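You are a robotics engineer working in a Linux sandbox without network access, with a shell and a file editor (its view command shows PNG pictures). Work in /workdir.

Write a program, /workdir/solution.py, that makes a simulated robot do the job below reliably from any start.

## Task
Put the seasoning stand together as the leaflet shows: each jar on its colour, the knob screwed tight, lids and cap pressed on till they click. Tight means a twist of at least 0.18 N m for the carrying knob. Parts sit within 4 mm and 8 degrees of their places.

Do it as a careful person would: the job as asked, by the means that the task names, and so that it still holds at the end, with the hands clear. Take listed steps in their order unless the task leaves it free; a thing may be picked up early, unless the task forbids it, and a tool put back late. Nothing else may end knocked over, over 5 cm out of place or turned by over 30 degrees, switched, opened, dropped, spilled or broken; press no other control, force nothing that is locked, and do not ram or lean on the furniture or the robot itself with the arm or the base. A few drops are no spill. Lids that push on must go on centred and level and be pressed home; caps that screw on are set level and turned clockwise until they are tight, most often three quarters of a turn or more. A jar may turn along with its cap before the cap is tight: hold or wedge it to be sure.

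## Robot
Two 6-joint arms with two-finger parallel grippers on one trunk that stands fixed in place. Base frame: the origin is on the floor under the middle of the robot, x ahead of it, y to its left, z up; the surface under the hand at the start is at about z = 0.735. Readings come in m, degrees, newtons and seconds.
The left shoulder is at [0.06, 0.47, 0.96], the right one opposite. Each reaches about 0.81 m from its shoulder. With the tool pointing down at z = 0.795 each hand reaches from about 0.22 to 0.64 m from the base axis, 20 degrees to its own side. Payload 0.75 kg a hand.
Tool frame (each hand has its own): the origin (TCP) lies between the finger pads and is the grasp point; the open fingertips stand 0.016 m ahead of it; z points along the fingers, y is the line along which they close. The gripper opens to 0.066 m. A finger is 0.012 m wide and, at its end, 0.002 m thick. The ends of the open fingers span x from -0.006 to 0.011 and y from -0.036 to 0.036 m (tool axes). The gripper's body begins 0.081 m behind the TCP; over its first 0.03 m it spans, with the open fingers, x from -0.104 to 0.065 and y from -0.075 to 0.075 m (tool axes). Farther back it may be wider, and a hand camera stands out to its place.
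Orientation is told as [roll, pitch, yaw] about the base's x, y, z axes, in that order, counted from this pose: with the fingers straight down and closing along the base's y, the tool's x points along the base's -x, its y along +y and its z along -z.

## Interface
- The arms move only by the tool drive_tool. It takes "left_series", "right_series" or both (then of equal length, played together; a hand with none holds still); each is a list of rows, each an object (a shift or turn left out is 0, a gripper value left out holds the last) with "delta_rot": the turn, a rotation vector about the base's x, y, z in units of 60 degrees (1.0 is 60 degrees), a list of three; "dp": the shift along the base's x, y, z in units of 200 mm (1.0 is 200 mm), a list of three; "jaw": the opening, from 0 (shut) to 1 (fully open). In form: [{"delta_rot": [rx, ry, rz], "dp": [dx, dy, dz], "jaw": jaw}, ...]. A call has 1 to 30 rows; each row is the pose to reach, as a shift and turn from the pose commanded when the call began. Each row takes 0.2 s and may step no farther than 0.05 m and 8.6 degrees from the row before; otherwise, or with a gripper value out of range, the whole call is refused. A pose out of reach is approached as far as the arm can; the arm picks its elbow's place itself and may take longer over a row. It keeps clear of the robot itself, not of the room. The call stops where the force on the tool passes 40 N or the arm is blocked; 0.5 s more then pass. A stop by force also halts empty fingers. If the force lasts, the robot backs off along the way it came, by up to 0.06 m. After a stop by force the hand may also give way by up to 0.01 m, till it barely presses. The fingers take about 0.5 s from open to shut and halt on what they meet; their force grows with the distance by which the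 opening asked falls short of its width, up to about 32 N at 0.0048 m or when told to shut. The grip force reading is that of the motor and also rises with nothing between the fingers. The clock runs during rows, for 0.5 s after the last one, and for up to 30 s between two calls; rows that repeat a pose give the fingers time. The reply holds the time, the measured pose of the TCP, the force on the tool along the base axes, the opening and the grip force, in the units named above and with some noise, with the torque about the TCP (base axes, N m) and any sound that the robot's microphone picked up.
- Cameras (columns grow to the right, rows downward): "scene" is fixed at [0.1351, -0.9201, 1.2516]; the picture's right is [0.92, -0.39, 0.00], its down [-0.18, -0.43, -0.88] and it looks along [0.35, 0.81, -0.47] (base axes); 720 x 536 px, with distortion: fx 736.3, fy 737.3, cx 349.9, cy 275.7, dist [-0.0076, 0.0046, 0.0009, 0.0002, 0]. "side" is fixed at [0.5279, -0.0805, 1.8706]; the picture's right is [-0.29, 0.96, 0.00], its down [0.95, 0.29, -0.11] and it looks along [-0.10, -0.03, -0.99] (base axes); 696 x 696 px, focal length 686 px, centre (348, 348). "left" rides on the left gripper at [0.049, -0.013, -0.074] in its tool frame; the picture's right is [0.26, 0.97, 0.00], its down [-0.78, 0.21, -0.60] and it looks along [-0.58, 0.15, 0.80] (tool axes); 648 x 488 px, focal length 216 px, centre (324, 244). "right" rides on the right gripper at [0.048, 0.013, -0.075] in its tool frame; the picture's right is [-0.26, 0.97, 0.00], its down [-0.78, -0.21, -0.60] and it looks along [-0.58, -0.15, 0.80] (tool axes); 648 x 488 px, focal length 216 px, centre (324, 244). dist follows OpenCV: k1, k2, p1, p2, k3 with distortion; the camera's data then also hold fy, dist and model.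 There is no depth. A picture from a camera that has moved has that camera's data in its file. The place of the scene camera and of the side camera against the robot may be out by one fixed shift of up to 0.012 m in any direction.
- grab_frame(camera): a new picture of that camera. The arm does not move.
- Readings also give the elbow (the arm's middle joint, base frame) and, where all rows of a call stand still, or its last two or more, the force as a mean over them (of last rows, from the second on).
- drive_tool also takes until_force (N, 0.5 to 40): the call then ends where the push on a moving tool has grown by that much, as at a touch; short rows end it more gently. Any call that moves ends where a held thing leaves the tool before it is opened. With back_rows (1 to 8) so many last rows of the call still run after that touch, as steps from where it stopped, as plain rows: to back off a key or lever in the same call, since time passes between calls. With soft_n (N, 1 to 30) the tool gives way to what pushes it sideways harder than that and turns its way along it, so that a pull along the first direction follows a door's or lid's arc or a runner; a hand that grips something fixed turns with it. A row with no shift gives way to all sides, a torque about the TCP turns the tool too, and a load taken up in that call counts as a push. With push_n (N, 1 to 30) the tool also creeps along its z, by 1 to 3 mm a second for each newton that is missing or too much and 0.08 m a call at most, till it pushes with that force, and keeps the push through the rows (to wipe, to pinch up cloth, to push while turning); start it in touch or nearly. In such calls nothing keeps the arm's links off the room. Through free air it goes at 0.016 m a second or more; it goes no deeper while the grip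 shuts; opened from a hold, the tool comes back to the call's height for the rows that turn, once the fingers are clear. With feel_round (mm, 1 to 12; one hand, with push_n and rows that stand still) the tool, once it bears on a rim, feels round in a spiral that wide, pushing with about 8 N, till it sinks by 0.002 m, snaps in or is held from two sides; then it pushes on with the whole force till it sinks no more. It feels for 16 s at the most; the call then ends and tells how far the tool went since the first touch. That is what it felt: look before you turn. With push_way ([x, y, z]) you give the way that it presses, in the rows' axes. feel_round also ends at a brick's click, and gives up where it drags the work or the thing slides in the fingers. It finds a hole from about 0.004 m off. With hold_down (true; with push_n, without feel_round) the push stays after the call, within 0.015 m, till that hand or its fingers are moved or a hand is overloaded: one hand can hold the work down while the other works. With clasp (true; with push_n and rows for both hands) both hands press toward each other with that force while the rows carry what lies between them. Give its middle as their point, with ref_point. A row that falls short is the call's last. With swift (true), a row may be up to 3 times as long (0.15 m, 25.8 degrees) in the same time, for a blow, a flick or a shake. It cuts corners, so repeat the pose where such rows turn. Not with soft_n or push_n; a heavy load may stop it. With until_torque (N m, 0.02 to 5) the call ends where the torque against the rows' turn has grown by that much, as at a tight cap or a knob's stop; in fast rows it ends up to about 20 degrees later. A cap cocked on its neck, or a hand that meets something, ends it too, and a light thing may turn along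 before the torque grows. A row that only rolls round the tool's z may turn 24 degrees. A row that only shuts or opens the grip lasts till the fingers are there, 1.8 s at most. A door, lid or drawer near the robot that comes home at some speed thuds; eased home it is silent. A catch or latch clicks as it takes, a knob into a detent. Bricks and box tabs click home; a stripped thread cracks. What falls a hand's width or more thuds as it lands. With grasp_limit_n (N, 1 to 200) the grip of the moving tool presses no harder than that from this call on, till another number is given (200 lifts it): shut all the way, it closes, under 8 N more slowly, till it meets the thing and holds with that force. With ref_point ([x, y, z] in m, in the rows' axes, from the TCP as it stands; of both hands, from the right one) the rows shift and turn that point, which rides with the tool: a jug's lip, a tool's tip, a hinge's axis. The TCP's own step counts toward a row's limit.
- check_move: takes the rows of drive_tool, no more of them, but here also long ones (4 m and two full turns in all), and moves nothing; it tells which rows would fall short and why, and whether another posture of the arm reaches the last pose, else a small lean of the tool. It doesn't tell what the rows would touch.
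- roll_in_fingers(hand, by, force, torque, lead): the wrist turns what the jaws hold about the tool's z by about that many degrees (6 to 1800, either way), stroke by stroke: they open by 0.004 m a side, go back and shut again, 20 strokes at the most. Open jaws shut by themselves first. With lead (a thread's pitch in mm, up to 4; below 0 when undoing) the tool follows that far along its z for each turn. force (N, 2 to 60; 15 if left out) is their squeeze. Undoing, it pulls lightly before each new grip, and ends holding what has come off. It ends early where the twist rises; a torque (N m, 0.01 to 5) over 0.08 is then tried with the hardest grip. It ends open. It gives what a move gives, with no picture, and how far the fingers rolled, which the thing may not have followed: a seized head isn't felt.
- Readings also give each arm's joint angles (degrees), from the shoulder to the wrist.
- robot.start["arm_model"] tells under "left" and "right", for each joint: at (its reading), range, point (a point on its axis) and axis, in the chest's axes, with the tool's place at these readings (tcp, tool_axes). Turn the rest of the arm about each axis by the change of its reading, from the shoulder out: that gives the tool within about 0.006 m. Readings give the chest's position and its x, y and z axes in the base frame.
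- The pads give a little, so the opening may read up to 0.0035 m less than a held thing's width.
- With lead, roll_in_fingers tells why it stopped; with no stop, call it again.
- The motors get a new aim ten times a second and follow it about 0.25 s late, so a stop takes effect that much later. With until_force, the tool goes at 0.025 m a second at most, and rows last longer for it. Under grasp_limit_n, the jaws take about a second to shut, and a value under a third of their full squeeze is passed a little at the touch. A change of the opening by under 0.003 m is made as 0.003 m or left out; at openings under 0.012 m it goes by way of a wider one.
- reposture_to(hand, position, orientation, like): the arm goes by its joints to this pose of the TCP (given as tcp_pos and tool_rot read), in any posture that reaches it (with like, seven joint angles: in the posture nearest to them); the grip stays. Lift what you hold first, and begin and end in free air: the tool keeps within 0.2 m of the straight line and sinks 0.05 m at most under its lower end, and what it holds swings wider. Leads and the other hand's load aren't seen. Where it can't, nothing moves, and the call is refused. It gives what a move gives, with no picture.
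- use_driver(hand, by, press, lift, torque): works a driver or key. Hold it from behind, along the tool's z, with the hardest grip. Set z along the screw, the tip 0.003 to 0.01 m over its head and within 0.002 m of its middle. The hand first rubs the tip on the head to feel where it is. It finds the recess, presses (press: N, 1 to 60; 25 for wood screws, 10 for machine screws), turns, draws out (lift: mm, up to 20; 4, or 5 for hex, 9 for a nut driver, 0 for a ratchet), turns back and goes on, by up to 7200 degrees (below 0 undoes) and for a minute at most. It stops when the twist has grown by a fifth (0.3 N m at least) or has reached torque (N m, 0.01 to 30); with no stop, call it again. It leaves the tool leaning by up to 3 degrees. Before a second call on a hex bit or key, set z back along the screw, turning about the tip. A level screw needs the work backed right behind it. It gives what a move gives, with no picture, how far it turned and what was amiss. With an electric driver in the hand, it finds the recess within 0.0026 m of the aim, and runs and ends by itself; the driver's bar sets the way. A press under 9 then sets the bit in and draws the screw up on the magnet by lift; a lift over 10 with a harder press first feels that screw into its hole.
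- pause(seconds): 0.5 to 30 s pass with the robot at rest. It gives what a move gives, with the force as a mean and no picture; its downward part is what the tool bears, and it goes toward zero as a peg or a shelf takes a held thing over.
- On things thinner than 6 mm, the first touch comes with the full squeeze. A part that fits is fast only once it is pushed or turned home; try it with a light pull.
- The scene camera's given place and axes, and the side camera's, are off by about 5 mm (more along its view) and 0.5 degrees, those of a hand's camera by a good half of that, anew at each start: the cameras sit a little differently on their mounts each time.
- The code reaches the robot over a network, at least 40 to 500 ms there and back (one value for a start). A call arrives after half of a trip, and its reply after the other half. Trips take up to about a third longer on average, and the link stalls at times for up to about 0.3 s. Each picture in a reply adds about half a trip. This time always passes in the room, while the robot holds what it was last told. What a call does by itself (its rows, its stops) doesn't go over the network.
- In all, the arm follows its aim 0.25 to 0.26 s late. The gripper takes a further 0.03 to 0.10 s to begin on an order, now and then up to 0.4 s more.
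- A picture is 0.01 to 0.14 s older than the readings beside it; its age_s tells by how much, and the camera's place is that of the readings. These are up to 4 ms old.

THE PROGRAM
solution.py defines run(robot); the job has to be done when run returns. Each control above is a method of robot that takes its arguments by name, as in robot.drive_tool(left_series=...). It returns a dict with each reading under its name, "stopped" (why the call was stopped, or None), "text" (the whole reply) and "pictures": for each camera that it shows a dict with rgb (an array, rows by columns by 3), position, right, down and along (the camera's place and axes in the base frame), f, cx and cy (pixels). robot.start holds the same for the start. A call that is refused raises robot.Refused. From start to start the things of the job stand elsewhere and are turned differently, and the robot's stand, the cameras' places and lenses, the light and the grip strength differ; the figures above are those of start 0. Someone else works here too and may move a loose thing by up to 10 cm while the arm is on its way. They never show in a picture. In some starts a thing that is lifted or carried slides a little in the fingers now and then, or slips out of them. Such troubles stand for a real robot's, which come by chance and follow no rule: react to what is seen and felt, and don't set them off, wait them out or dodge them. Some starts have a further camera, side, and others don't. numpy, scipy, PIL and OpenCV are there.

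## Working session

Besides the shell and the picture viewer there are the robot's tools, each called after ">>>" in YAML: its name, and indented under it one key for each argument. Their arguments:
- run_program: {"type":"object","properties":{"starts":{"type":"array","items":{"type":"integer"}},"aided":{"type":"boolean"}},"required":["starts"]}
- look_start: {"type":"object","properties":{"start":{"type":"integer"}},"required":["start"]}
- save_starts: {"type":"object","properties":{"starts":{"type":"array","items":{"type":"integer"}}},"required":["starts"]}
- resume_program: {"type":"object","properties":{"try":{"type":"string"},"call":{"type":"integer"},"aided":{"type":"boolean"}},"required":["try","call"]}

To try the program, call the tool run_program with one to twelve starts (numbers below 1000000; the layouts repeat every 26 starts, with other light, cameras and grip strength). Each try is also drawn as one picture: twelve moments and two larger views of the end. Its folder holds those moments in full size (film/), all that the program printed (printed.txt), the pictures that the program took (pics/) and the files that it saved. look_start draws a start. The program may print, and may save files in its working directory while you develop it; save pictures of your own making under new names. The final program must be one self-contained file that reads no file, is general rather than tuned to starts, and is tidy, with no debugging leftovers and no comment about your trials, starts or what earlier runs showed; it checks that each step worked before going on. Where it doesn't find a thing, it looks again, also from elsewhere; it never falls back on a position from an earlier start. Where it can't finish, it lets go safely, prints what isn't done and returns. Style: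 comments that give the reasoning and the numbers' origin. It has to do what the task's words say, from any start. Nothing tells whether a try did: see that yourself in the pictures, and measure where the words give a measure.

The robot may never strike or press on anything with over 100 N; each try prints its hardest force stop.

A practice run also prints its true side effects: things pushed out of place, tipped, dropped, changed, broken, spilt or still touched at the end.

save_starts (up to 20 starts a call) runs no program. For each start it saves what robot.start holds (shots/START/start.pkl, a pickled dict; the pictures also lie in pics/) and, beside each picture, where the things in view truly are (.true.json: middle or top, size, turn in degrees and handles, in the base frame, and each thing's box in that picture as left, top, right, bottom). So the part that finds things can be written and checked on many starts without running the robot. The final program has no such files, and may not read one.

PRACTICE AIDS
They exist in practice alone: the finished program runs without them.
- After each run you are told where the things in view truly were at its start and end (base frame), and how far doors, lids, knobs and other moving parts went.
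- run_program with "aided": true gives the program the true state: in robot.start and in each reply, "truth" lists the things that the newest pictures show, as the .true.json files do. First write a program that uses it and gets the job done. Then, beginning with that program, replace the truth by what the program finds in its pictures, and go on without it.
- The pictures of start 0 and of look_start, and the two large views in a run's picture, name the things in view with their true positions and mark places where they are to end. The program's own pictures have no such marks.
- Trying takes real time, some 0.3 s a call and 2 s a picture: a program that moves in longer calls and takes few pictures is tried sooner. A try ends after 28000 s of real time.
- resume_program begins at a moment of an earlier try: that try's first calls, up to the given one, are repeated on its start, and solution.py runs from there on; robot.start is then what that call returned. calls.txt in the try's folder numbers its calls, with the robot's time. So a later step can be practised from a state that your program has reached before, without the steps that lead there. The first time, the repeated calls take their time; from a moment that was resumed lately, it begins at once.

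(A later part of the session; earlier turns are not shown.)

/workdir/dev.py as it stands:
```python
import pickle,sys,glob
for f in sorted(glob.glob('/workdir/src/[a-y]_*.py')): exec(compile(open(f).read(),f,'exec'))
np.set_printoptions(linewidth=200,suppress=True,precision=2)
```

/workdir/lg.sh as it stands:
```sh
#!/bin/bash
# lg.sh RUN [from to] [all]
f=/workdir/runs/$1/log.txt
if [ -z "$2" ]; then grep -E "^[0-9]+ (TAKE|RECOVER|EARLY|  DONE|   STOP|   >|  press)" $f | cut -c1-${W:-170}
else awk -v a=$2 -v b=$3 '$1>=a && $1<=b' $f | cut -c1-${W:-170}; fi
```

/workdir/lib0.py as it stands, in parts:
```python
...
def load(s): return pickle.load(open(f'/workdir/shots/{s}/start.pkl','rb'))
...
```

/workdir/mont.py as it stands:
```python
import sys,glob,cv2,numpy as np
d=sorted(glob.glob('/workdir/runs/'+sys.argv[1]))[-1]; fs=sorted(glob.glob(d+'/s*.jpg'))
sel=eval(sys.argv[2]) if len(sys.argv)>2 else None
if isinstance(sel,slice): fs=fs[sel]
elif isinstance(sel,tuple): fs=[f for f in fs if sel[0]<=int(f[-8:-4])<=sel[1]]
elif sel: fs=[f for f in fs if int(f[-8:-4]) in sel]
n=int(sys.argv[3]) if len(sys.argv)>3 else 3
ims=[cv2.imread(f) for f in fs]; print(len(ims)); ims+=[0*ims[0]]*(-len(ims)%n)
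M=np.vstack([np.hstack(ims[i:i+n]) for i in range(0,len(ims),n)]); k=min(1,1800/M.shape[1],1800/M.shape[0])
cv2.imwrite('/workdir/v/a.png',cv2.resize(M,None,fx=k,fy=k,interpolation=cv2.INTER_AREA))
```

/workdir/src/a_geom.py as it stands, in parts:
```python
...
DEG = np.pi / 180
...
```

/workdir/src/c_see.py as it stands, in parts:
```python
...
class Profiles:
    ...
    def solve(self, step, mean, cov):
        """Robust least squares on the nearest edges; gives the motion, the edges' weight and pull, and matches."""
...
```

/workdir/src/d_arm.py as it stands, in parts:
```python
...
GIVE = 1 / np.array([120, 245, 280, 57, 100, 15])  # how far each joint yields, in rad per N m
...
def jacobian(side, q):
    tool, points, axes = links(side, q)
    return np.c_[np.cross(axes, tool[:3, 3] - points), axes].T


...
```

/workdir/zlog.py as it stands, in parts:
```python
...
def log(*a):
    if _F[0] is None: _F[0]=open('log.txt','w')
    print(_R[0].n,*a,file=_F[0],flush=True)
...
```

View /workdir/v/a.png

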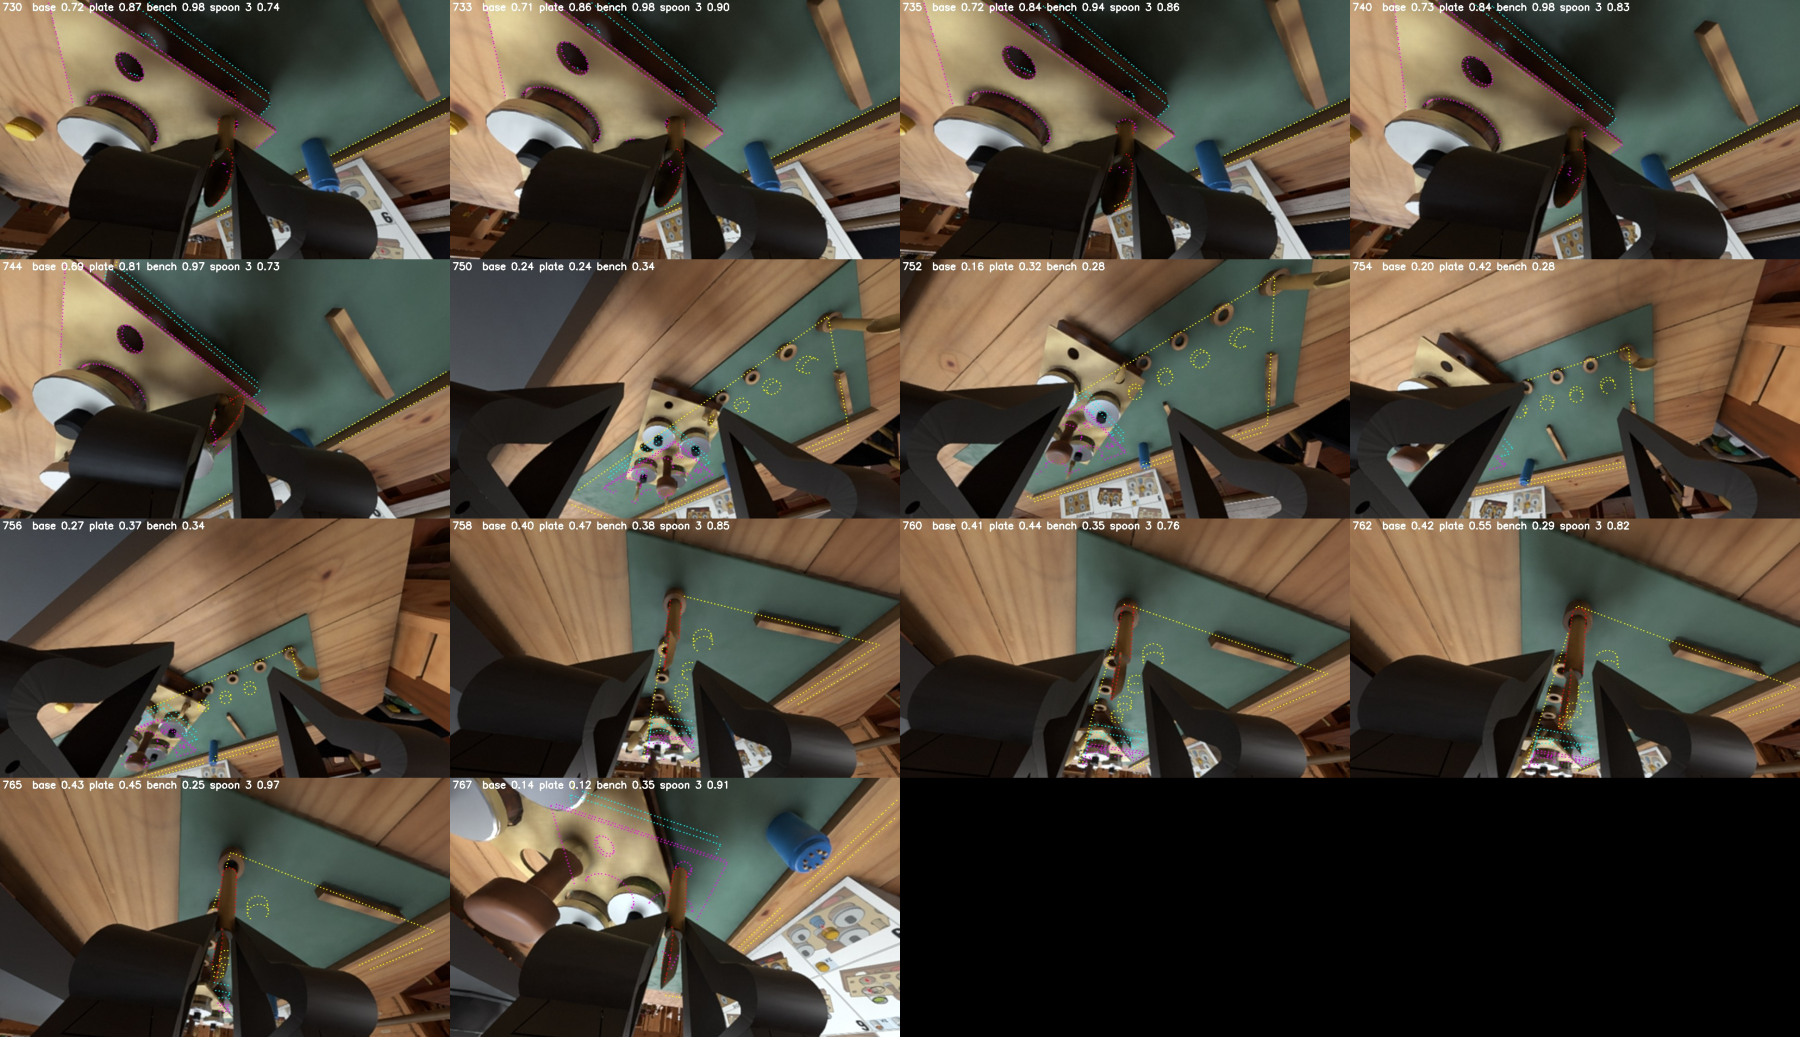

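```bash
cd /workdir && cat raw.py; python raw.py 020_start125 716 750 | cut -c1-220
```

```text
import pickle,sys,glob,numpy as np
np.set_printoptions(linewidth=220,suppress=True,precision=1)
d=sorted(glob.glob('/workdir/runs/'+sys.argv[1]))[-1]
L=pickle.load(open(d+'/log.pkl','rb')); a,b=int(sys.argv[2]),int(sys.argv[3])
for n,k,kw,o in L:
    if a<=n<=b and k=='drive_tool':
        s='left' if 'left_series' in kw else 'right'; r=kw[s+'_series']
        print(n,s[0],len(r),'dp',np.array(r[-1]['dp'])*200,'dr',np.array(r[-1]['delta_rot'])*60,'j%d'%(r[-1]['jaw']*66),'| tcp',np.array(o[s+'_tcp_pos'])*1000,'q',np.array(o[s+'_joint angles'])[[0,1,3,4,5,6]],'F',np.array(o[s+'_wrist_force']).round(),'w%.1f'%(o[s+'_gripper_width']*1000),(o['stopped'] or '')[:30], o.get('heard') or '')
717 l 4 dp [ -3.2  -0.7 -18.8] dr [1.4 0.4 0.3] j0 | tcp [506.9  40.1 847.1] q [ 41.5  49.7  54.4   8.8  58.2 -39.1] F [ 1. -0.  3.] w10.6  
718 l 2 dp [-1.1  1.  -7.1] dr [ 0.2  0.2 -0. ] j0 | tcp [505.4  39.8 840.7] q [ 41.7  50.1  54.8   8.4  57.6 -38.5] F [ 2. -1.  3.] w10.6  
719 l 1 dp [2.6 0.4 0.2] dr [-0.1 -0.5 -0.2] j0 | tcp [505.2  39.6 838.5] q [ 41.7  50.3  54.9   8.4  57.4 -38.5] F [-2.  1.  3.] w10.6  
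720 l 1 dp [ 1.1 -1.  10. ] dr [-0.5 -0.7 -0.1] j0 | tcp [504.8  39.5 838.4] q [ 41.8  50.3  54.9   8.3  57.4 -38.7] F [-1. -1. -1.] w10.6  
721 l 1 dp [-0.1  0.1 -0.1] dr [0.  0.1 0.5] j0 | tcp [505.3  39.7 838. ] q [ 41.8  50.3  55.1   8.1  57.1 -38.7] F [ 8. -7. -1.] w10.6  
723 l 1 dp [-0.1  0.7 -0.2] dr [-0.3  0.7  1.7] j0 | tcp [504.9  40.5 837.6] q [ 41.8  50.2  55.1   8.   57.4 -36.8] F [-3.  2. -2.] w10.6  
724 l 1 dp [0.7 0.8 0.1] dr [ 0.2 -0.1  0.1] j0 | tcp [504.8  40.6 837.7] q [ 41.8  50.2  55.    8.   57.4 -36.8] F [ 3. -2. -1.] w10.6  
725 l 1 dp [0.  0.1 0.1] dr [0. 0. 0.] j0 | tcp [504.8  40.6 837.8] q [ 41.8  50.2  55.    8.   57.5 -36.8] F [ 1. -3. -2.] w10.6  
727 l 1 dp [ 0.   1.  -0.1] dr [0.1 0.2 0.4] j0 | tcp [504.8  40.7 837.9] q [ 41.8  50.2  55.    8.   57.5 -36.4] F [ 5. -5. -1.] w10.6  
728 l 1 dp [-0.1  0.  -0.1] dr [ 0.1 -0.   0. ] j0 | tcp [504.3  41.5 838.1] q [ 41.8  50.2  55.    7.8  57.8 -36.3] F [-2.  2. -1.] w10.6  
729 l 1 dp [ 0.2 -0.1  0.5] dr [-0.  -0.1  0. ] j0 | tcp [504.3  41.5 838.2] q [ 41.8  50.2  55.    7.8  57.9 -36.2] F [-2.  1. -3.] w10.6  
731 l 3 dp [ -2.9  -3.1 -14.3] dr [ 1.6 -0.2  3.4] j0 | tcp [505.6  40.2 835.9] q [ 42.7  50.4  55.    4.6  56.9 -30.6] F [-8.  8.  3.] w10.6  
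732 l 3 dp [ 1.8  1.6 -2.4] dr [-0.3  0.2 -0.4] j0 | tcp [505.9  39.9 835.9] q [ 42.7  50.4  54.9   4.5  57.  -30.6] F [-3.  2.  5.] w10.6  
734 l 2 dp [0. 0. 0.] dr [0. 0. 0.] j0 | tcp [504.4  40.9 832.4] q [ 42.6  48.5  59.9   5.5  51.6 -31.9] F [ 8. -9.  9.] w10.6  
736 l 2 dp [-0.7 -1.8 -2.7] dr [6.3 4.  2.2] j0 | tcp [503.9  41.3 830.8] q [ 43.5  53.9  48.4   1.8  64.3 -26.9] F [-3.  3.  8.] w10.8  
737 l 2 dp [ 2.7  0.6 16.7] dr [-1.4 -1.6 -0.3] j0 | tcp [503.4  41.4 830.9] q [ 43.5  53.6  48.9   1.8  63.9 -26.7] F [ 9. -9.  1.] w10.6  
738 l 2 dp [ 2.6 -2.2  7.5] dr [-0.5 -1.  -0.7] j0 | tcp [502.6  41.8 830.9] q [ 43.6  53.2  49.6   1.6  63.4 -27. ] F [ 3. -5. -2.] w10.6  
739 l 2 dp [2.7 0.1 3.9] dr [-0.5 -0.5  0.7] j0 | tcp [502.   43.  830.9] q [ 43.6  53.1  49.8   1.5  63.6 -27. ] F [ 11. -11.  -1.] w10.6  
741 l 8 dp [ -8.9   5.5 -13.7] dr [9.6 6.4 1.2] j0 | tcp [500.3  50.5 831.1] q [ 44.1  62.6  30.2  -1.5  83.  -24.9] F [-8.  8. -0.] w10.6  
742 l 5 dp [ 5.8 -5.8  1.6] dr [-1.   0.5 -0.5] j0 | tcp [502.2  47.8 827.3] q [ 44.   69.2  17.7  -0.9  90.2 -25.2] F [-8.  8.  2.] w10.6  
743 l 3 dp [ 4.6 -7.  21.6] dr [-2.7 -2.   0.8] j0 | tcp [505.3  45.3 829.2] q [ 43.8  70.1  15.6  -0.4  90.4 -24.7] F [ 2.  1. -4.] w10.6  
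745 l 30 dp [-133.7  128.6  -50.1] dr [6.4 4.8 2.3] j0 | tcp [384.9 155.7 810.4] q [ 44.7  30.7  95.6  -1.8  52.1 -20.2] F [ 18. -18.  -3.] w0.0  
746 l 30 dp [-314.5  300.1  -63.3] dr [2.2 5.3 2.7] j0 | tcp [326.9 211.1 792. ] q [ 44.9  23.9 113.   -2.   45.8 -19.5] F [0. 0. 1.] w0.0 stopped in row 6 (left hand):  
747 l 2 dp [0. 0. 0.] dr [0. 0. 0.] j28 | tcp [326.9 211.1 791.9] q [ 44.9  23.9 113.   -2.   45.8 -19.5] F [1. 1. 0.] w28.1  
748 l 7 dp [ 3.  -2.1 53.1] dr [-0.5 -0.7  0.5] j28 | tcp [327.3 210.3 837.8] q [ 45.   18.2 110.9  -1.9  53.9 -19.5] F [ 0.  1. -5.] w28.1  
749 l 6 dp [-48.8 -56.9 107.3] dr [-3.4 -3.9  6.9] j66 | tcp [283.1 153.  945.7] q [ 56.3   8.  102.2  -3.1  68.4  -1.1] F [ 1.  1. -3.] w66.0  
```

```bash
cd /workdir && cat > q12.py <<'E'
import glob,re,sys,pickle,collections
# per insertion: part, mouth, sequence of pecks/feels
S=collections.defaultdict(list)
for d in sorted(glob.glob('runs/%s_start*'%sys.argv[1])):
    L={l[0]:l for l in pickle.load(open(d+'/log.pkl','rb'))}
    part=None; seq=''; n0=None
    for l in open(d+'/log.txt'):
        m=re.match(r'(\d+) +(.*)',l)
        if not m: continue
        n,t=int(m[1]),m[2]
        if t.startswith('TAKE'): part=t.split()[1].split('(')[0]; part='jar' if 'jar' in t else part; seq=''
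        if t.startswith('carry'): n0=n
        if t.startswith('hover'): seq+='p'
        if t.startswith('felt'):
            s=L[n][3]['stopped'] or ''
            seq+='F' if 'sank' in s else 'f' if not s else 'S' if 'snap' in s or 'click' in s else '('+s[20:60]+')'
        if t.startswith('in '): S[part,t.split()[1] if part not in('lid',) else ''].append(seq+':%d'%(n-n0)); seq=''; n0=n
        if t.startswith('RECOVER') and seq: S[part,'fail'].append(d[-3:]+seq); seq=''
for k in sorted(S):
    c=collections.Counter(s.split(':')[0] for s in S[k]); n=[int(s.split(':')[1]) for s in S[k] if ':' in s]
    print(k,dict(c.most_common()),'calls %.1f'%(sum(n)/max(len(n),1)))
E
python q12.py 020
```

```text
('cap', 'pot') {'p': 7, 'pF': 2} calls 9.2
('jar', 'base') {'p': 32, 'pF': 5, 'pf': 4, 'pfpfpf': 1, 'pfpF': 1} calls 12.5
('jar', 'plate') {'p': 37, 'pF': 4, 'pf': 3} calls 9.9
('knob', 'base') {'p': 9, 'pf': 1, 'pfp': 1} calls 15.5
('lid', '') {'p': 28, 'pf': 8, 'pF': 3, 'pfpfp': 1} calls 11.0
('plate', 'base') {'p': 7, 'pp': 4} calls 12.9
('pot', 'base') {'p': 9} calls 11.8
('pot', 'fail') {'111pfpfpfpfpf': 1} calls 0.0
('pot', 'plate') {'p': 9, 'pF': 1} calls 8.1
('spacer', 'base') {'p': 10, 'pF': 1} calls 10.6
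('spoon', 'base') {'p': 30, 'pF': 6, 'pf': 2, 'pfpF': 1} calls 12.5
('spoon', 'bench') {'p': 4, 'pF': 2} calls 13.5
('spoon', 'fail') {'125pf': 1} calls 0.0
('spoon', 'plate') {'p': 52, 'pF': 1} calls 9.9
```

```bash
cd /workdir && grep -n "RECOVER" runs/020_start111/log.txt; W=120 ./lg.sh 020_start111 740 800 | grep -v "  look" | head -70
```

```text
511:808 RECOVER the pot doesn't go in []
524:830 RECOVER the base isn't seen where it was ['base']
748     hover [-1.5  1.8  2.2] tilt [0.7 0.2]
749       sunk [ 0.4  1.9 -1.1] F [-7.  6.  8.]
750       sunk [ 0.9  0.6 -1.4] F [-8.  6. 10.]
752    > the left tool went since the first touch: [-0.0031, 0.002, -0.0023]
752       felt [-2.4  1.1 -2.8] F [ 5. -9.  7.]
766     hover [-0.5  2.2  1.9] tilt [-1.3  0.8]
767       sunk [ 0.6  1.8 -1.3] F [-4.  2.  4.]
768       sunk [ 0.8  1.2 -1.8] F [-7.  4.  8.]
770    > the left tool went since the first touch: [-0.0036, 0.0023, -0.0017]
770       felt [-2.3  1.7 -3.8] F [-6. -3. 10.]
784     hover [0.4 2.7 2.9] tilt [0.4 0.2]
785       sunk [ 1.   2.8 -1.5] F [-5.  1.  6.]
786       sunk [ 0.9  2.1 -2.2] F [-5. -0. 12.]
788    > the left tool went since the first touch: [-0.0036, 0.0014, -0.0011]
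788       felt [-4.7  2.  -3.1] F [-9. -1. 11.]
```

```bash
cd /workdir && W=150 ./lg.sh 020_start111 715 749 | cut -c1-150; python raw.py 020_start111 748 770 | cut -c1-200;  python mont.py 020_start111 "(736,772)" 4
```

```text
716         look base 77/415 plate 89/500 bench 97/406 pot 80/126
716     hover [-0.3 -0.7  3.7] tilt [ 0.5 -0.6]
717       sunk [ 0.7 -0.5 -3.3] F [-3.  3.  2.]
718       sunk [ 1.8 -0.9 -5. ] F [-3.  2.  1.]
719         look base 76/371 plate 91/504 bench 96/399 pot 78/112
719   in plate [-1.6 -0.9 -4.8] foot [21.  -0.4 74.1] axis [-16.2   0.7 -73.8]
723         look base 77/416 plate 89/490 bench 91/369 pot 80/99
727         look base 76/423 plate 89/506 bench 91/361 pot 80/101
730         look base 75/425 plate 88/504 bench 91/361 pot 79/100
730     hover [ 1.3 -0.3  2.7] tilt [ 0.5 -0. ]
731       sunk [ 2.  -1.1 -1.5] F [-2.  1.  6.]
732       sunk [ 2.1 -1.1 -1.6] F [-5.  5.  8.]
733         look base 75/436 plate 88/506 bench 92/354 pot 80/90
734    > the left tool went since the first touch: [-0.0044, 0.004, -0.0032]
734       felt [-5.   1.9 -4.4] F [ 0. -2. 11.]
735         look base 75/380 plate 90/486 bench 90/362 pot 83/88
740         look base 74/419 plate 89/497 bench 88/377 pot 72/95
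744         look base 75/427 plate 89/498 bench 90/380 pot 70/93
748         look base 75/426 plate 88/498 bench 90/379 pot 72/103
748     hover [-1.5  1.8  2.2] tilt [0.7 0.2]
749       sunk [ 0.4  1.9 -1.1] F [-7.  6.  8.]
749 l 3 dp [  0.3   0.2 -12.3] dr [0.5 0.3 0. ] j0 | tcp [437.2 152.9 838.5] q [ 44.9  29.5  93.  -16.5  47.3  49.1] F [-7.  6.  8.] w24.4  
750 l 3 dp [-0.  -0.2 -2.6] dr [ 0.   0.1 -0. ] j0 | tcp [437.6 151.9 838.2] q [ 45.   29.6  93.  -16.6  47.   49.3] F [-8.  6. 10.] w24.2  
752 l 2 dp [0. 0. 0.] dr [0. 0. 0.] j0 | tcp [435.1 154.2 835.9] q [ 44.7  28.3  96.2 -16.8  43.   49. ] F [ 5. -9.  7.] w24.4  
754 l 1 dp [ 1.9 -4.3  0.6] dr [ 2.  -0.5  0.4] j0 | tcp [433.6 152.7 835.5] q [ 45.6  29.   95.  -18.4  45.1  50.8] F [-5. -0.  7.] w24.4  
755 l 2 dp [ 1.4  0.9 11. ] dr [-1.2 -1.5  0.1] j0 | tcp [433.2 153.2 835.5] q [ 45.6  28.8  95.5 -18.9  44.5  51.8] F [  5. -11.  -2.] w24.4  
756 l 2 dp [ 4.4 -2.4  6.3] dr [-0.4 -1.4 -0.6] j0 | tcp [435.1 154.2 836.7] q [ 45.6  28.6  95.7 -20.   44.2  52. ] F [ 3. -7. -3.] w24.4  
757 l 1 dp [ 1.3 -1.4  2.6] dr [-0.4 -0.5 -0.3] j0 | tcp [435.2 154.2 836.8] q [ 45.7  28.6  95.7 -20.1  44.2  52.1] F [ 2. -7. -4.] w24.4  
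759 l 1 dp [-0.1 -0.6  1.7] dr [-0.2  0.  -0.2] j0 | tcp [435.2 154.3 836.8] q [ 45.7  28.6  95.8 -20.2  44.   52.1] F [ 4. -8. -4.] w24.4  
760 l 1 dp [ 0.5 -1.   1.8] dr [-0.3 -0.3  0.2] j0 | tcp [435.2 154.3 836.9] q [ 45.7  28.5  95.9 -20.2  44.   52.1] F [ 2. -6. -6.] w24.4  
761 l 1 dp [ 0.2 -0.3  1. ] dr [-0.2 -0.1 -0. ] j0 | tcp [435.3 154.6 838.5] q [ 45.7  28.2  96.1 -20.2  43.8  52. ] F [ 5. -9. -4.] w24.4  
763 l 1 dp [-0.7  0.4 -7.3] dr [0.2 0.5 0.4] j0 | tcp [435.6 154.5 838.6] q [ 45.6  28.2  96.2 -20.2  43.6  52.1] F [ 1. -4. -1.] w24.4  
764 l 1 dp [ 1.1 -1.2  8.4] dr [-0.7 -0.6 -0.2] j0 | tcp [435.8 154.9 838.6] q [ 45.4  28.1  96.3 -19.8  43.4  52.1] F [ 2. -5. -6.] w24.4  
765 l 1 dp [-0.4 -1.1  0.6] dr [-0.3  0.1 -0.4] j0 | tcp [436.1 154.7 839.2] q [ 45.4  28.   96.3 -19.7  43.4  51.8] F [ 4. -8. -5.] w24.4  
767 l 3 dp [ -1.2   1.3 -19.5] dr [1.  1.1 0.3] j0 | tcp [436.9 154.5 836.5] q [ 45.3  28.4  96.3 -19.8  42.9  51.9] F [-4.  2.  4.] w24.4  
768 l 3 dp [ 0.2  0.  -2.5] dr [ 0.   0.2 -0.3] j0 | tcp [437.1 154.1 836. ] q [ 45.3  28.5  96.3 -19.7  42.7  51.9] F [-7.  4.  8.] w24.4  
770 l 2 dp [0. 0. 0.] dr [0. 0. 0.] j0 | tcp [434.  156.5 834. ] q [ 45.   26.9  99.8 -20.2  38.1  50.6] F [-6. -3. 10.] w24.4  
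10
```

View /workdir/v/a.png

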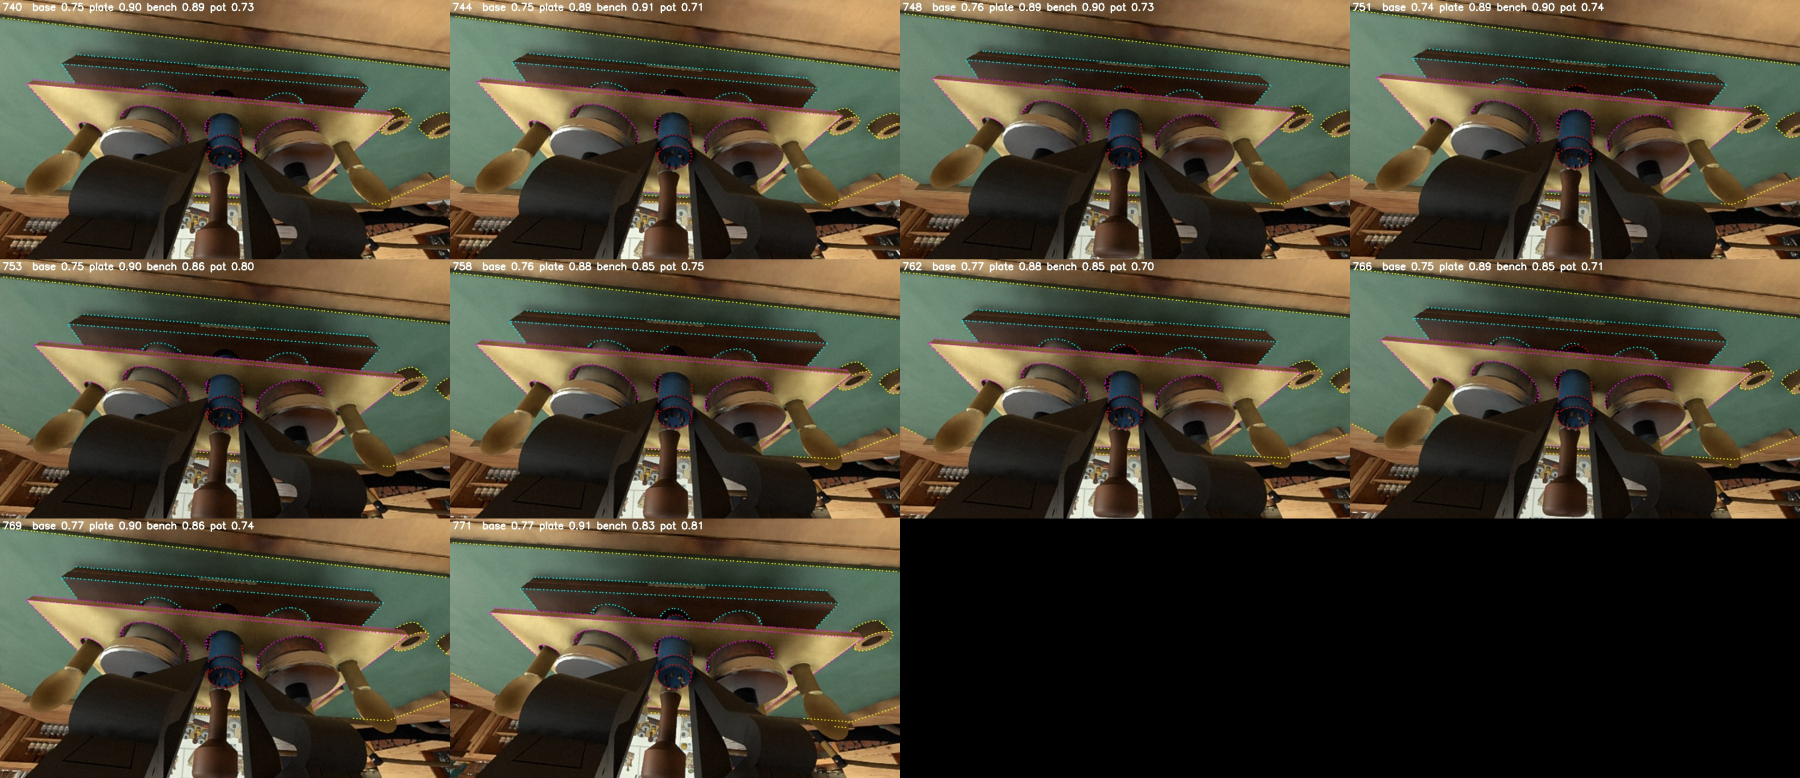

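```bash
cd /workdir && export OMP_NUM_THREADS=1 OPENBLAS_NUM_THREADS=1 && cat > q13.py <<'E'
from dev import *
def qof(o,s):
    q=np.array(o[s+'_joint angles'])[[0,1,3,4,5,6]]*DEG
    return q*[-1,1,1,-1,1,-1] if s=='left' else q
def tau(o,s): return jacobian(s,qof(o,s)).T@np.r_[o[s+'_wrist_force'],o[s+'_moment']]
for d in sorted(glob.glob('runs/020_start1*'))[:12]:
    L=pickle.load(open(d+'/log.pkl','rb')); X=[];Y=[]; last={}
    for n,k,kw,o in L:
        if k!='drive_tool': continue
        s='left' if 'left_series' in kw else 'right'; r=kw[s+'_series'][-1]
        if s in last and not o['stopped'] and 'push_n' not in kw and np.linalg.norm(r['dp'])<0.1 and np.linalg.norm(r['delta_rot'])<0.05:
            p=last[s]; q0=qof(p,s); da=np.linalg.solve(jacobian(s,q0),np.r_[np.array(r['dp'])*0.2,np.array(r['delta_rot'])*60*DEG])
            Y.append(da-(qof(o,s)-q0)); X.append(tau(o,s)-tau(p,s))
        last[s]=o
    X=np.array(X);Y=np.array(Y)
    if len(X)<20: continue
    k=np.array([np.median(X[:,j]*np.sign(Y[:,j])/np.abs(Y[:,j]).clip(1e-9)) if 0 else (X[:,j]@Y[:,j])/(Y[:,j]@Y[:,j]) for j in range(6)])
    print(d[-3:],len(X),'Nm/rad',k.round(),'sdY',(Y.std(0)/DEG).round(2),'res(deg)',((Y+GIVE*X).std(0)/DEG).round(2))
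E
python q13.py
```

```text
104 297 Nm/rad [ -18.  -36. -155.   -7.  -36.   -5.] sdY [0.16 0.61 0.38 0.31 0.31 0.4 ] res(deg) [0.32 0.6  0.41 0.33 0.87 0.4 ]
106 205 Nm/rad [ -72.  -30. -162.   -8.  -19.   -9.] sdY [0.16 0.68 0.4  0.23 0.34 0.35] res(deg) [0.28 0.68 0.47 0.28 1.   0.31]
108 316 Nm/rad [ -51.  -43. -162.   -9.   -1.   -5.] sdY [0.19 0.61 0.43 0.25 0.35 0.3 ] res(deg) [0.29 0.6  0.4  0.28 0.89 0.32]
111 355 Nm/rad [ -67.  -74. -197.  -10.  -17.   -8.] sdY [0.2  0.63 0.37 0.23 0.28 0.33] res(deg) [0.24 0.54 0.35 0.26 0.79 0.32]
113 311 Nm/rad [-58. -42. -99.  -4. -13.  -5.] sdY [0.14 0.6  0.45 0.25 0.38 0.3 ] res(deg) [0.33 0.59 0.51 0.3  0.95 0.34]
117 374 Nm/rad [-33. -40. -42. -10. -26.  -6.] sdY [0.15 0.66 0.75 0.24 0.5  0.37] res(deg) [0.37 0.65 0.78 0.31 0.99 0.35]
119 379 Nm/rad [ -89.  -42. -163.  -12.  -53.   -7.] sdY [0.17 0.6  0.44 0.26 0.34 0.34] res(deg) [0.41 0.62 0.49 0.33 1.06 0.35]
121 329 Nm/rad [ -66.  -45. -174.   -9.  -34.   -6.] sdY [0.14 0.6  0.38 0.21 0.27 0.31] res(deg) [0.32 0.57 0.38 0.28 0.83 0.3 ]
122 358 Nm/rad [ -48.  -37. -158.   -6.  -38.   -7.] sdY [0.18 0.6  0.36 0.25 0.3  0.33] res(deg) [0.27 0.59 0.4  0.28 0.87 0.32]
125 334 Nm/rad [-52. -31. -84.  -0.  -1.  -6.] sdY [0.18 0.62 0.61 0.28 0.43 0.37] res(deg) [0.26 0.6  0.56 0.33 0.88 0.35]
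128 375 Nm/rad [ -57.  -33. -196.   -4.    5.   -5.] sdY [0.2  0.64 0.45 0.26 0.33 0.33] res(deg) [0.3  0.65 0.41 0.31 1.03 0.34]
```

```bash
cd /workdir && for s in 106 108 113; do echo == $s; grep -E "RECOVER|LOCATE|EARLY|STOP|TAKE|DONE" runs/020_start$s/log.txt | awk '$1>31' | grep -B2 -A4 RECOVER | sed -E 's/ +/ /g; s/\. / /g' | cut -c1-170; done
```

```text
== 106
536 DONE chilli jar foot [-34.5 55.6 9.8] tilt [ 0 -0.7] | base foot [-13 19.2 0 ] tilt [0 0.] yaw 0.2 TRUE d[ 1 -0 0.] tilt 0 yaw 17.0
536 TAKE sugar jar(z-0.0): right at[ 0 0 58.] pitch -66 q[ 50 18 142 -63 31 110.] op 66 cost 7.0 to [434 7 758.] z1.0
539 RECOVER the sugar jar isn't seen where it was ['sugar jar']
553 LOCATE sugar jar True [ 224 -335 760.] axis [-0.91, -0.42, -0.01] TRUE d[-1 -2 0.] tilt 90 yaw 115.0
553 RECOVER no sugar jar is known within reach ['sugar jar']
567 LOCATE sugar jar True [ 224 -334 761.] axis [-0.9, -0.43, -0.03] TRUE d[-1 -3 -1.] tilt 90 yaw 115.0
== 108
74 TAKE cap(z1.0): right at[ 0 0 12.] pitch 0 q[63 49 71 6 59 4.] op 46 cost 2.8 to [ 290 -118 735.] z1.0
92 DONE cap foot [-189.5 -57.3 -9.7] tilt [0.1 0.4] | base foot [0.6 0.6 0 ] tilt [0 0.] yaw 0.0 
92 RECOVER no spacer is known within reach ['spacer']
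100 LOCATE spacer True [ 364 -235 746.] axis [-1.0, 0.07, -0.01] TRUE d[ 4 4 -1.] tilt 90 yaw 86.0
100 TAKE spacer(z-0.0): right at[ 0 0 19.] pitch 66 q[ 47 26 127 -58 21 -69.] op 38 cost 8.4 to [479 -61 766.] z1.0
128 DONE spacer foot [-0.1 -0.8 19.2] tilt [-0.5 0.3] | base foot [0.9 1.3 0 ] tilt [0 0.] yaw -0.1 TRUE d[3 4 1.] tilt 0 yaw -37.0
128 TAKE plate(z1.0): left at[-35 104 4.] pitch 10 q[-16 42 83 4 46 -21.] op 58 cost 2.3 to [479 -60 794.] z1.0
== 113
269 TAKE peanut jar(z1.0): right at[ 0 0 58.] pitch 0 q[ 14 36 85 -3 59 -18.] op 66 cost 5.4 to [ 335 -120 735.] z1.0
279 STOP stopped in row 4 (right hand): the held thing left the tool; the commanded pose is now the measured one
279 RECOVER the peanut jar slipped out of the fingers ['peanut jar']
289 LOCATE peanut jar True [ 523 -360 780.] axis [0.01, -0.02, 1.0] TRUE d[ 0 -2 -0.] tilt 0 yaw -93.0
289 TAKE peanut jar(z1.0): right at[ 0 0 58.] pitch 7 q[14 32 93 -3 48 13.] op 66 cost 5.4 to [ 335 -120 735.] z1.0
305 DONE peanut jar foot [-147.9 -18.1 -9.5] tilt [0.9 0.7] | base foot [-0.5 -0.1 0 ] tilt [0 0.] yaw -0.2 TRUE d[-0 -2 -1.] tilt 0 yaw -46.0
305 TAKE peanut jar(z1.0): left at[ 0 0 58.] pitch 35 q[-64 50 68 2 28 -10.] op 66 cost 3.6 to [518 -50 758.] z1.0
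--
730 DONE spoon 4 foot [-34.3 108.7 10.1] tilt [ 0.5 -0.9] yaw -0.5 | base foot [-0 -1.3 0 ] tilt [0 0.] yaw 0.1 TRUE d[-3 -1 -1.] tilt 0 yaw -90.0
730 TAKE pot(z1.0): left at[ 0 0 66.] pitch 54 q[-33 66 40 -26 22 28.] op 38 cost 8.2 to [ 438 -107 758.] z1.0
743 RECOVER the left hand doesn't get round the pot []
743 TAKE pot(z1.0): left at[ 0 0 66.] pitch 58 q[-35 68 37 -14 26 13.] op 38 cost 8.8 to [ 440 -107 758.] z1.0
781 DONE pot foot [-45.9 -0.8 10.3] tilt [ 1.2 -0.2] | base foot [ 0.6 -1.3 0 ] tilt [0 0.] yaw 0.2 TRUE d[-3 1 0.] tilt 0 yaw 176.0
781 RECOVER no cap is known within reach ['cap']
790 LOCATE cap True [636 -88 755.] axis [-0.04, -0.05, 1.0] 
790 TAKE cap(z1.0): right at[ 0 0 13.] pitch 35 q[ 29 65 46 29 38 -53.] op 39 cost 6.7 to [ 438 -108 818.] z1.0
813 STOP stopped in row 2 (right hand): it sank and bears again, or is held from two sides; the commanded pose is now t
822 DONE cap foot [-44.4 -0.1 72.6] tilt [0.1 0 ] | base foot [-0 -2 0.] tilt [0 0.] yaw 0.4 
```

```bash
cd /workdir && grep -E "LOCATE|best" runs/020_start106/log.txt | grep -i sugar | cut -c1-150; W=150 ./lg.sh 020_start106 536 541; python raw.py 020_start106 536 541 | cut -c1-200; grep -E "LOCATE|best" runs/020_start108/log.txt | grep -i spacer | cut -c1-150; grep -E "LOCATE|best|EARLY" runs/020_start113/log.txt | grep -iE "cap|EARLY|pot" | cut -c1-150; ls runs/020_start106/film; python mont.py 020_start106 "(528,548)" 4
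```

```text
30   best sugar jar 0.53
36   best sugar jar 0.58
36 LOCATE sugar jar True [ 330. -335.  760.] axis [-0.99, 0.1, -0.01]  TRUE d[-0. -3. -0.] tilt 90 yaw -95.0
547   best sugar jar 0.52
553   best sugar jar 0.58
553 LOCATE sugar jar True [ 224. -335.  760.] axis [-0.91, -0.42, -0.01]  TRUE d[-1. -2.  0.] tilt 90 yaw 115.0
561   best sugar jar 0.57
567   best sugar jar 0.58
567 LOCATE sugar jar True [ 224. -334.  761.] axis [-0.9, -0.43, -0.03]  TRUE d[-1. -3. -1.] tilt 90 yaw 115.0
536         look base 79/439 plate 90/500 bench 96/365 chilli jar 83/106
536   DONE chilli jar foot [-34.5  55.6   9.8] tilt [ 0.  -0.7] | base foot [-13.   19.2   0. ] tilt [0. 0.] yaw 0.2  TRUE d[ 1. -0.  0.] tilt 0 yaw 1
536 BRING sugar jar
536 TAKE sugar jar(z-0.0): right at[ 0.  0. 58.] pitch -66 q[ 50.  18. 142. -63.  31. 110.] op 66 cost 7.0 to [434.   7. 758.] z1.0
539         look base 0/0 plate 0/0 bench 99/65 sugar jar 19/119
539 RECOVER the sugar jar isn't seen where it was ['sugar jar']
541         look base 0/0 plate 0/0 bench 94/143
537 l 15 dp [-169.2  304.3  114.6] dr [ 1.8 -2.2 45.5] j65 | tcp [272.  419.1 990.3] q [ 12.3 -25.7 128.4   1.4  76.8  12.8] F [ 4. -2.  0.] w66.0  
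538 r 8 dp [  23.5   18.8 -182.7] dr [-14.9 -21.3  -1.9] j66 | tcp [ 293.4 -319.6  814.2] q [ 52.9   8.  141.9 -50.   38.5  97.7] F [1. 1. 3.] w66.0  
540 r 11 dp [ -9.7 -80.6 138.2] dr [ 9.1 23.7 20.9] j66 | tcp [ 279.9 -400.4  944.8] q [ 18.9 -20.8 133.8  -1.8  65.6   0.7] F [-1.  1. -5.] w66.0  
37   best spacer 0.54
37 LOCATE spacer True [ 362. -238.  746.] axis [-1.0, 0.07, 0.01]  TRUE d[ 6.  7. -1.] tilt 90 yaw 86.0
100   best spacer 0.56
100 LOCATE spacer True [ 364. -235.  746.] axis [-1.0, 0.07, -0.01]  TRUE d[ 4.  4. -1.] tilt 90 yaw 86.0
30   best pot 0.40
30 LOCATE pot True [656.  15. 779.] axis [0.01, -0.01, 1.0]  TRUE d[0. 2. 1.] tilt 0 yaw 145.0
30   best cap 0.50
30 LOCATE cap True [634. -88. 755.] axis [-0.04, -0.04, 1.0] 
37 EARLY
790   best cap 0.47
790 LOCATE cap True [636. -88. 755.] axis [-0.04, -0.05, 1.0] 
00_0s.png
01_25s.png
02_124s.png
03_154s.png
04_195s.png
05_244s.png
06_339s.png
07_425s.png
08_531s.png
09_661s.png
10_922s.png
11_1076s.png
9
```

View /workdir/v/a.png

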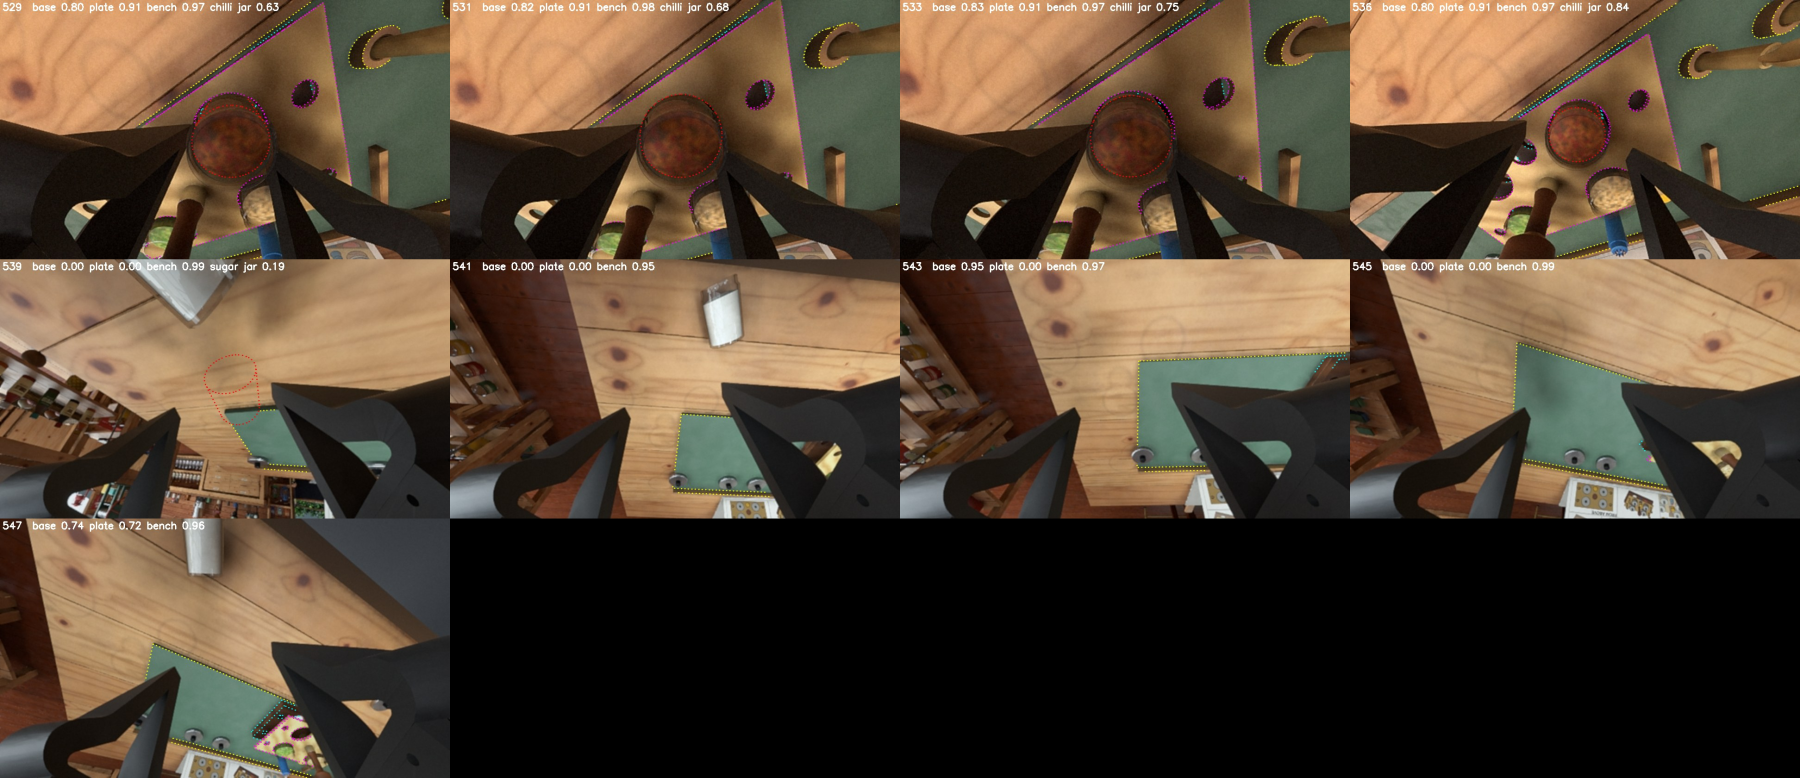

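```bash
cd /workdir && for s in 111 122 128; do echo == $s; grep -E "RECOVER|LOCATE|EARLY|STOP|TAKE|DONE" runs/020_start$s/log.txt | awk '$1>40' | grep -B2 -A3 RECOVER | sed -E 's/ +/ /g; s/\. / /g' | cut -c1-170; done; W=150 ./lg.sh 020_start111 806 835
```

```text
== 111
703 DONE spoon 3 foot [-35.3 109 10.4] tilt [ 1.1 -0.9] yaw -0.4 | base foot [-2 4.2 0 ] tilt [0 0.] yaw 1.3 TRUE d[-1 3 -0.] tilt 1 yaw -89.0
703 TAKE pot(z1.0): left at[ 0 0 66.] pitch 14 q[-26 54 50 -4 62 2.] op 38 cost 3.3 to [435 144 758.] z1.0
808 RECOVER the pot doesn't go in []
816 DONE pot foot [-137.5 -22.3 -8.1] tilt [0.7 2.5] | base foot [2.5 5.3 0 ] tilt [0 0.] yaw 0.6 TRUE d[-4 14 -1.] tilt 0 yaw 147.0
816 TAKE pot(z1.0): left at[ 0 0 66.] pitch 7 q[-48 27 104 -3 43 -2.] op 38 cost 2.9 to [439 145 758.] z1.0
830 RECOVER the base isn't seen where it was ['base']
838 DONE pot foot [-153.1 -205.8 -10.6] tilt [ 0 -0.2] | base foot [2.5 5.5 0 ] tilt [0 0.] yaw 0.4 TRUE d[-0 3 1.] tilt 0 yaw 133.0
842 TAKE pot(z1.0): left at[ 0 0 66.] pitch 21 q[-62 44 72 -0 43 -6.] op 38 cost 3.2 to [436 176 758.] z1.0
874 DONE pot foot [-46.5 -0.2 9.7] tilt [ 1.2 -0.3] | base foot [-2.8 30.7 0 ] tilt [0 0.] yaw -4.6 TRUE d[-1 4 1.] tilt 0 yaw -172.0
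== 122
288 DONE peanut jar foot [-147.7 -7.9 -7.8] tilt [0.3 3.1] | base foot [0.1 0.1 0 ] tilt [0 0.] yaw 0.3 TRUE d[-3 4 -2.] tilt 0 yaw 119.0
288 TAKE peanut jar(z1.0): left at[ 0 0 58.] pitch 35 q[-64 49 71 6 26 -9.] op 66 cost 4.0 to [522 -54 758.] z1.0
321 RECOVER the base isn't seen where it was ['base']
328 DONE peanut jar foot [-153.4 166.9 -9.7] tilt [ 0.4 -0.7] | base foot [ 0.3 -0.1 0 ] tilt [0 0.] yaw 0.2 TRUE d[-8 2 -0.] tilt 0 yaw 118.0
334 TAKE peanut jar(z1.0): left at[ 0 0 58.] pitch 28 q[-55 29 107 -5 21 9.] op 66 cost 3.0 to [484 -26 758.] z1.0
359 STOP stopped in row 2 (left hand): it sank and bears again, or is held from two sides; the commanded pose is now th
--
738 DONE spoon 3 foot [ 34.5 108.9 9.8] tilt [ 1.2 -0.8] yaw 0.2 | base foot [-34.5 44 0 ] tilt [0 0.] yaw 9.3 TRUE d[-8 5 -1.] tilt 0 yaw -81.0
738 TAKE spoon 2(z1.0): left at[ 0 0 63.] pitch 9 q[-37 37 82 -5 58 41.] op 28 cost 2.1 to [404 35 758.] z1.0
780 RECOVER the spoon 2 isn't seen where it was ['spoon 2']
790 LOCATE spoon 2 True [401 43 815.] axis [-0.16, 0.12, 0.98] TRUE d[-9 1 -0.] tilt 14 yaw -69.0
790 TAKE spoon 2(z1.0): left at[ 0 0 63.] pitch 9 q[-52 34 87 4 43 11.] op 28 cost 2.2 to [403 36 758.] z1.0
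821 STOP stopped in row 2 (left hand): it sank and bears again, or is held from two sides; the commanded pose is now th
== 128
50 DONE cap foot [-187.1 -60.7 -9.9] tilt [-0.4 0.9] | base foot [0.2 0.7 0 ] tilt [0 0.] yaw 0.0 
50 TAKE spacer(z1.0): right at[ 0 0 19.] pitch 7 q[ 41 25 119 5 29 -55.] op 38 cost 2.6 to [478 -60 766.] z1.0
52 RECOVER the spacer isn't seen where it was ['spacer']
60 LOCATE spacer True [ 259 -203 750.] axis [-0.01, -0.03, 1.0] TRUE d[ 4 2 -0.] tilt 0 yaw -1.0
60 TAKE spacer(z1.0): right at[ 0 0 19.] pitch -14 q[ 50 28 114 9 48 12.] op 38 cost 3.1 to [478 -60 766.] z1.0
85 DONE spacer foot [-0.6 -0.4 19.1] tilt [-0.1 -0.1] | base foot [-0.9 1.4 0 ] tilt [0 0.] yaw -0.0 TRUE d[4 3 1.] tilt 0 yaw -95.0
--
748 DONE spoon 2 foot [-42.9 0.3 12.1] tilt [-16.3 -0.3] yaw 16.4 | base foot [-2.2 -0.7 0 ] tilt [0 0.] yaw 1.3 TRUE d[ 3 2 -1.] tilt 16 yaw -74.0
748 TAKE spoon 2(z1.0): right at[ 0 0 63.] pitch 0 q[ 54 39 77 -14 53 -32.] op 28 cost 2.4 to [ 443 -169 758.] z1.0
762 RECOVER the right hand doesn't get round the spoon 2 []
762 TAKE spoon 2(z0.9): right at[ 0 0 63.] pitch 9 q[ 56 39 78 -19 50 -38.] op 28 cost 2.7 to [ 443 -169 758.] z1.0
791 DONE spoon 2 foot [ -35.2 -107.6 9.8] tilt [ 0 -0.4] yaw -0.2 | base foot [-3 -0.7 0 ] tilt [0 0.] yaw 0.8 TRUE d[ 4 2 -1.] tilt 0 yaw -89.0
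791 TAKE spoon 4(z1.0): left at[ 0 0 63.] pitch 18 q[-14 21 113 -25 39 80.] op 28 cost 2.7 to [510 48 758.] z1.0
806    > the left tool went since the first touch: [-0.0019, 0.0024, -0.0008]
806       felt [-1.6  1.8 -2.3] F [-3. -8. 11.]
807         look base 79/397 plate 90/477 bench 91/362 pot 75/94
808 RECOVER the pot doesn't go in []
809   carry cost 0.2 q [-53.  25. 108.   6.  35.  -4.] op 41
811         look base 51/269 plate 65/321 bench 34/174 pot 75/125
816         look base 45/363 plate 62/397 bench 34/251 pot 79/103
816   DONE pot foot [-137.5  -22.3   -8.1] tilt [0.7 2.5] | base foot [2.5 5.3 0. ] tilt [0. 0.] yaw 0.6  TRUE d[-4. 14. -1.] tilt 0 yaw 147.0
816 TAKE pot(z1.0): left at[ 0.  0. 66.] pitch 7 q[-48.  27. 104.  -3.  43.  -2.] op 38 cost 2.9 to [439. 145. 758.] z1.0
818         look base 55/346 plate 65/349 bench 28/248 pot 82/105
820         look base 55/327 plate 67/352 bench 27/213 pot 83/119
822         look base 50/283 plate 66/310 bench 30/183 pot 73/140
828         look base 52/267 plate 66/335 bench 29/189 pot 89/121
828   held foot [ 9.7  1.2 74.8] axis [ -6.   -0.8 -84. ] 0.0246
828   carry cost 1.2 q [-40.  33.  86.   2.  57. -27.] op 35
830         look base 28/386 plate 23/528 bench 87/426 pot 64/129
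830 RECOVER the base isn't seen where it was ['base']
831   carry cost 0.5 q [-62.  40.  85.   3.  26.  -8.] op 42
833         look base 12/280 plate 23/146 bench 97/188 pot 81/136
```

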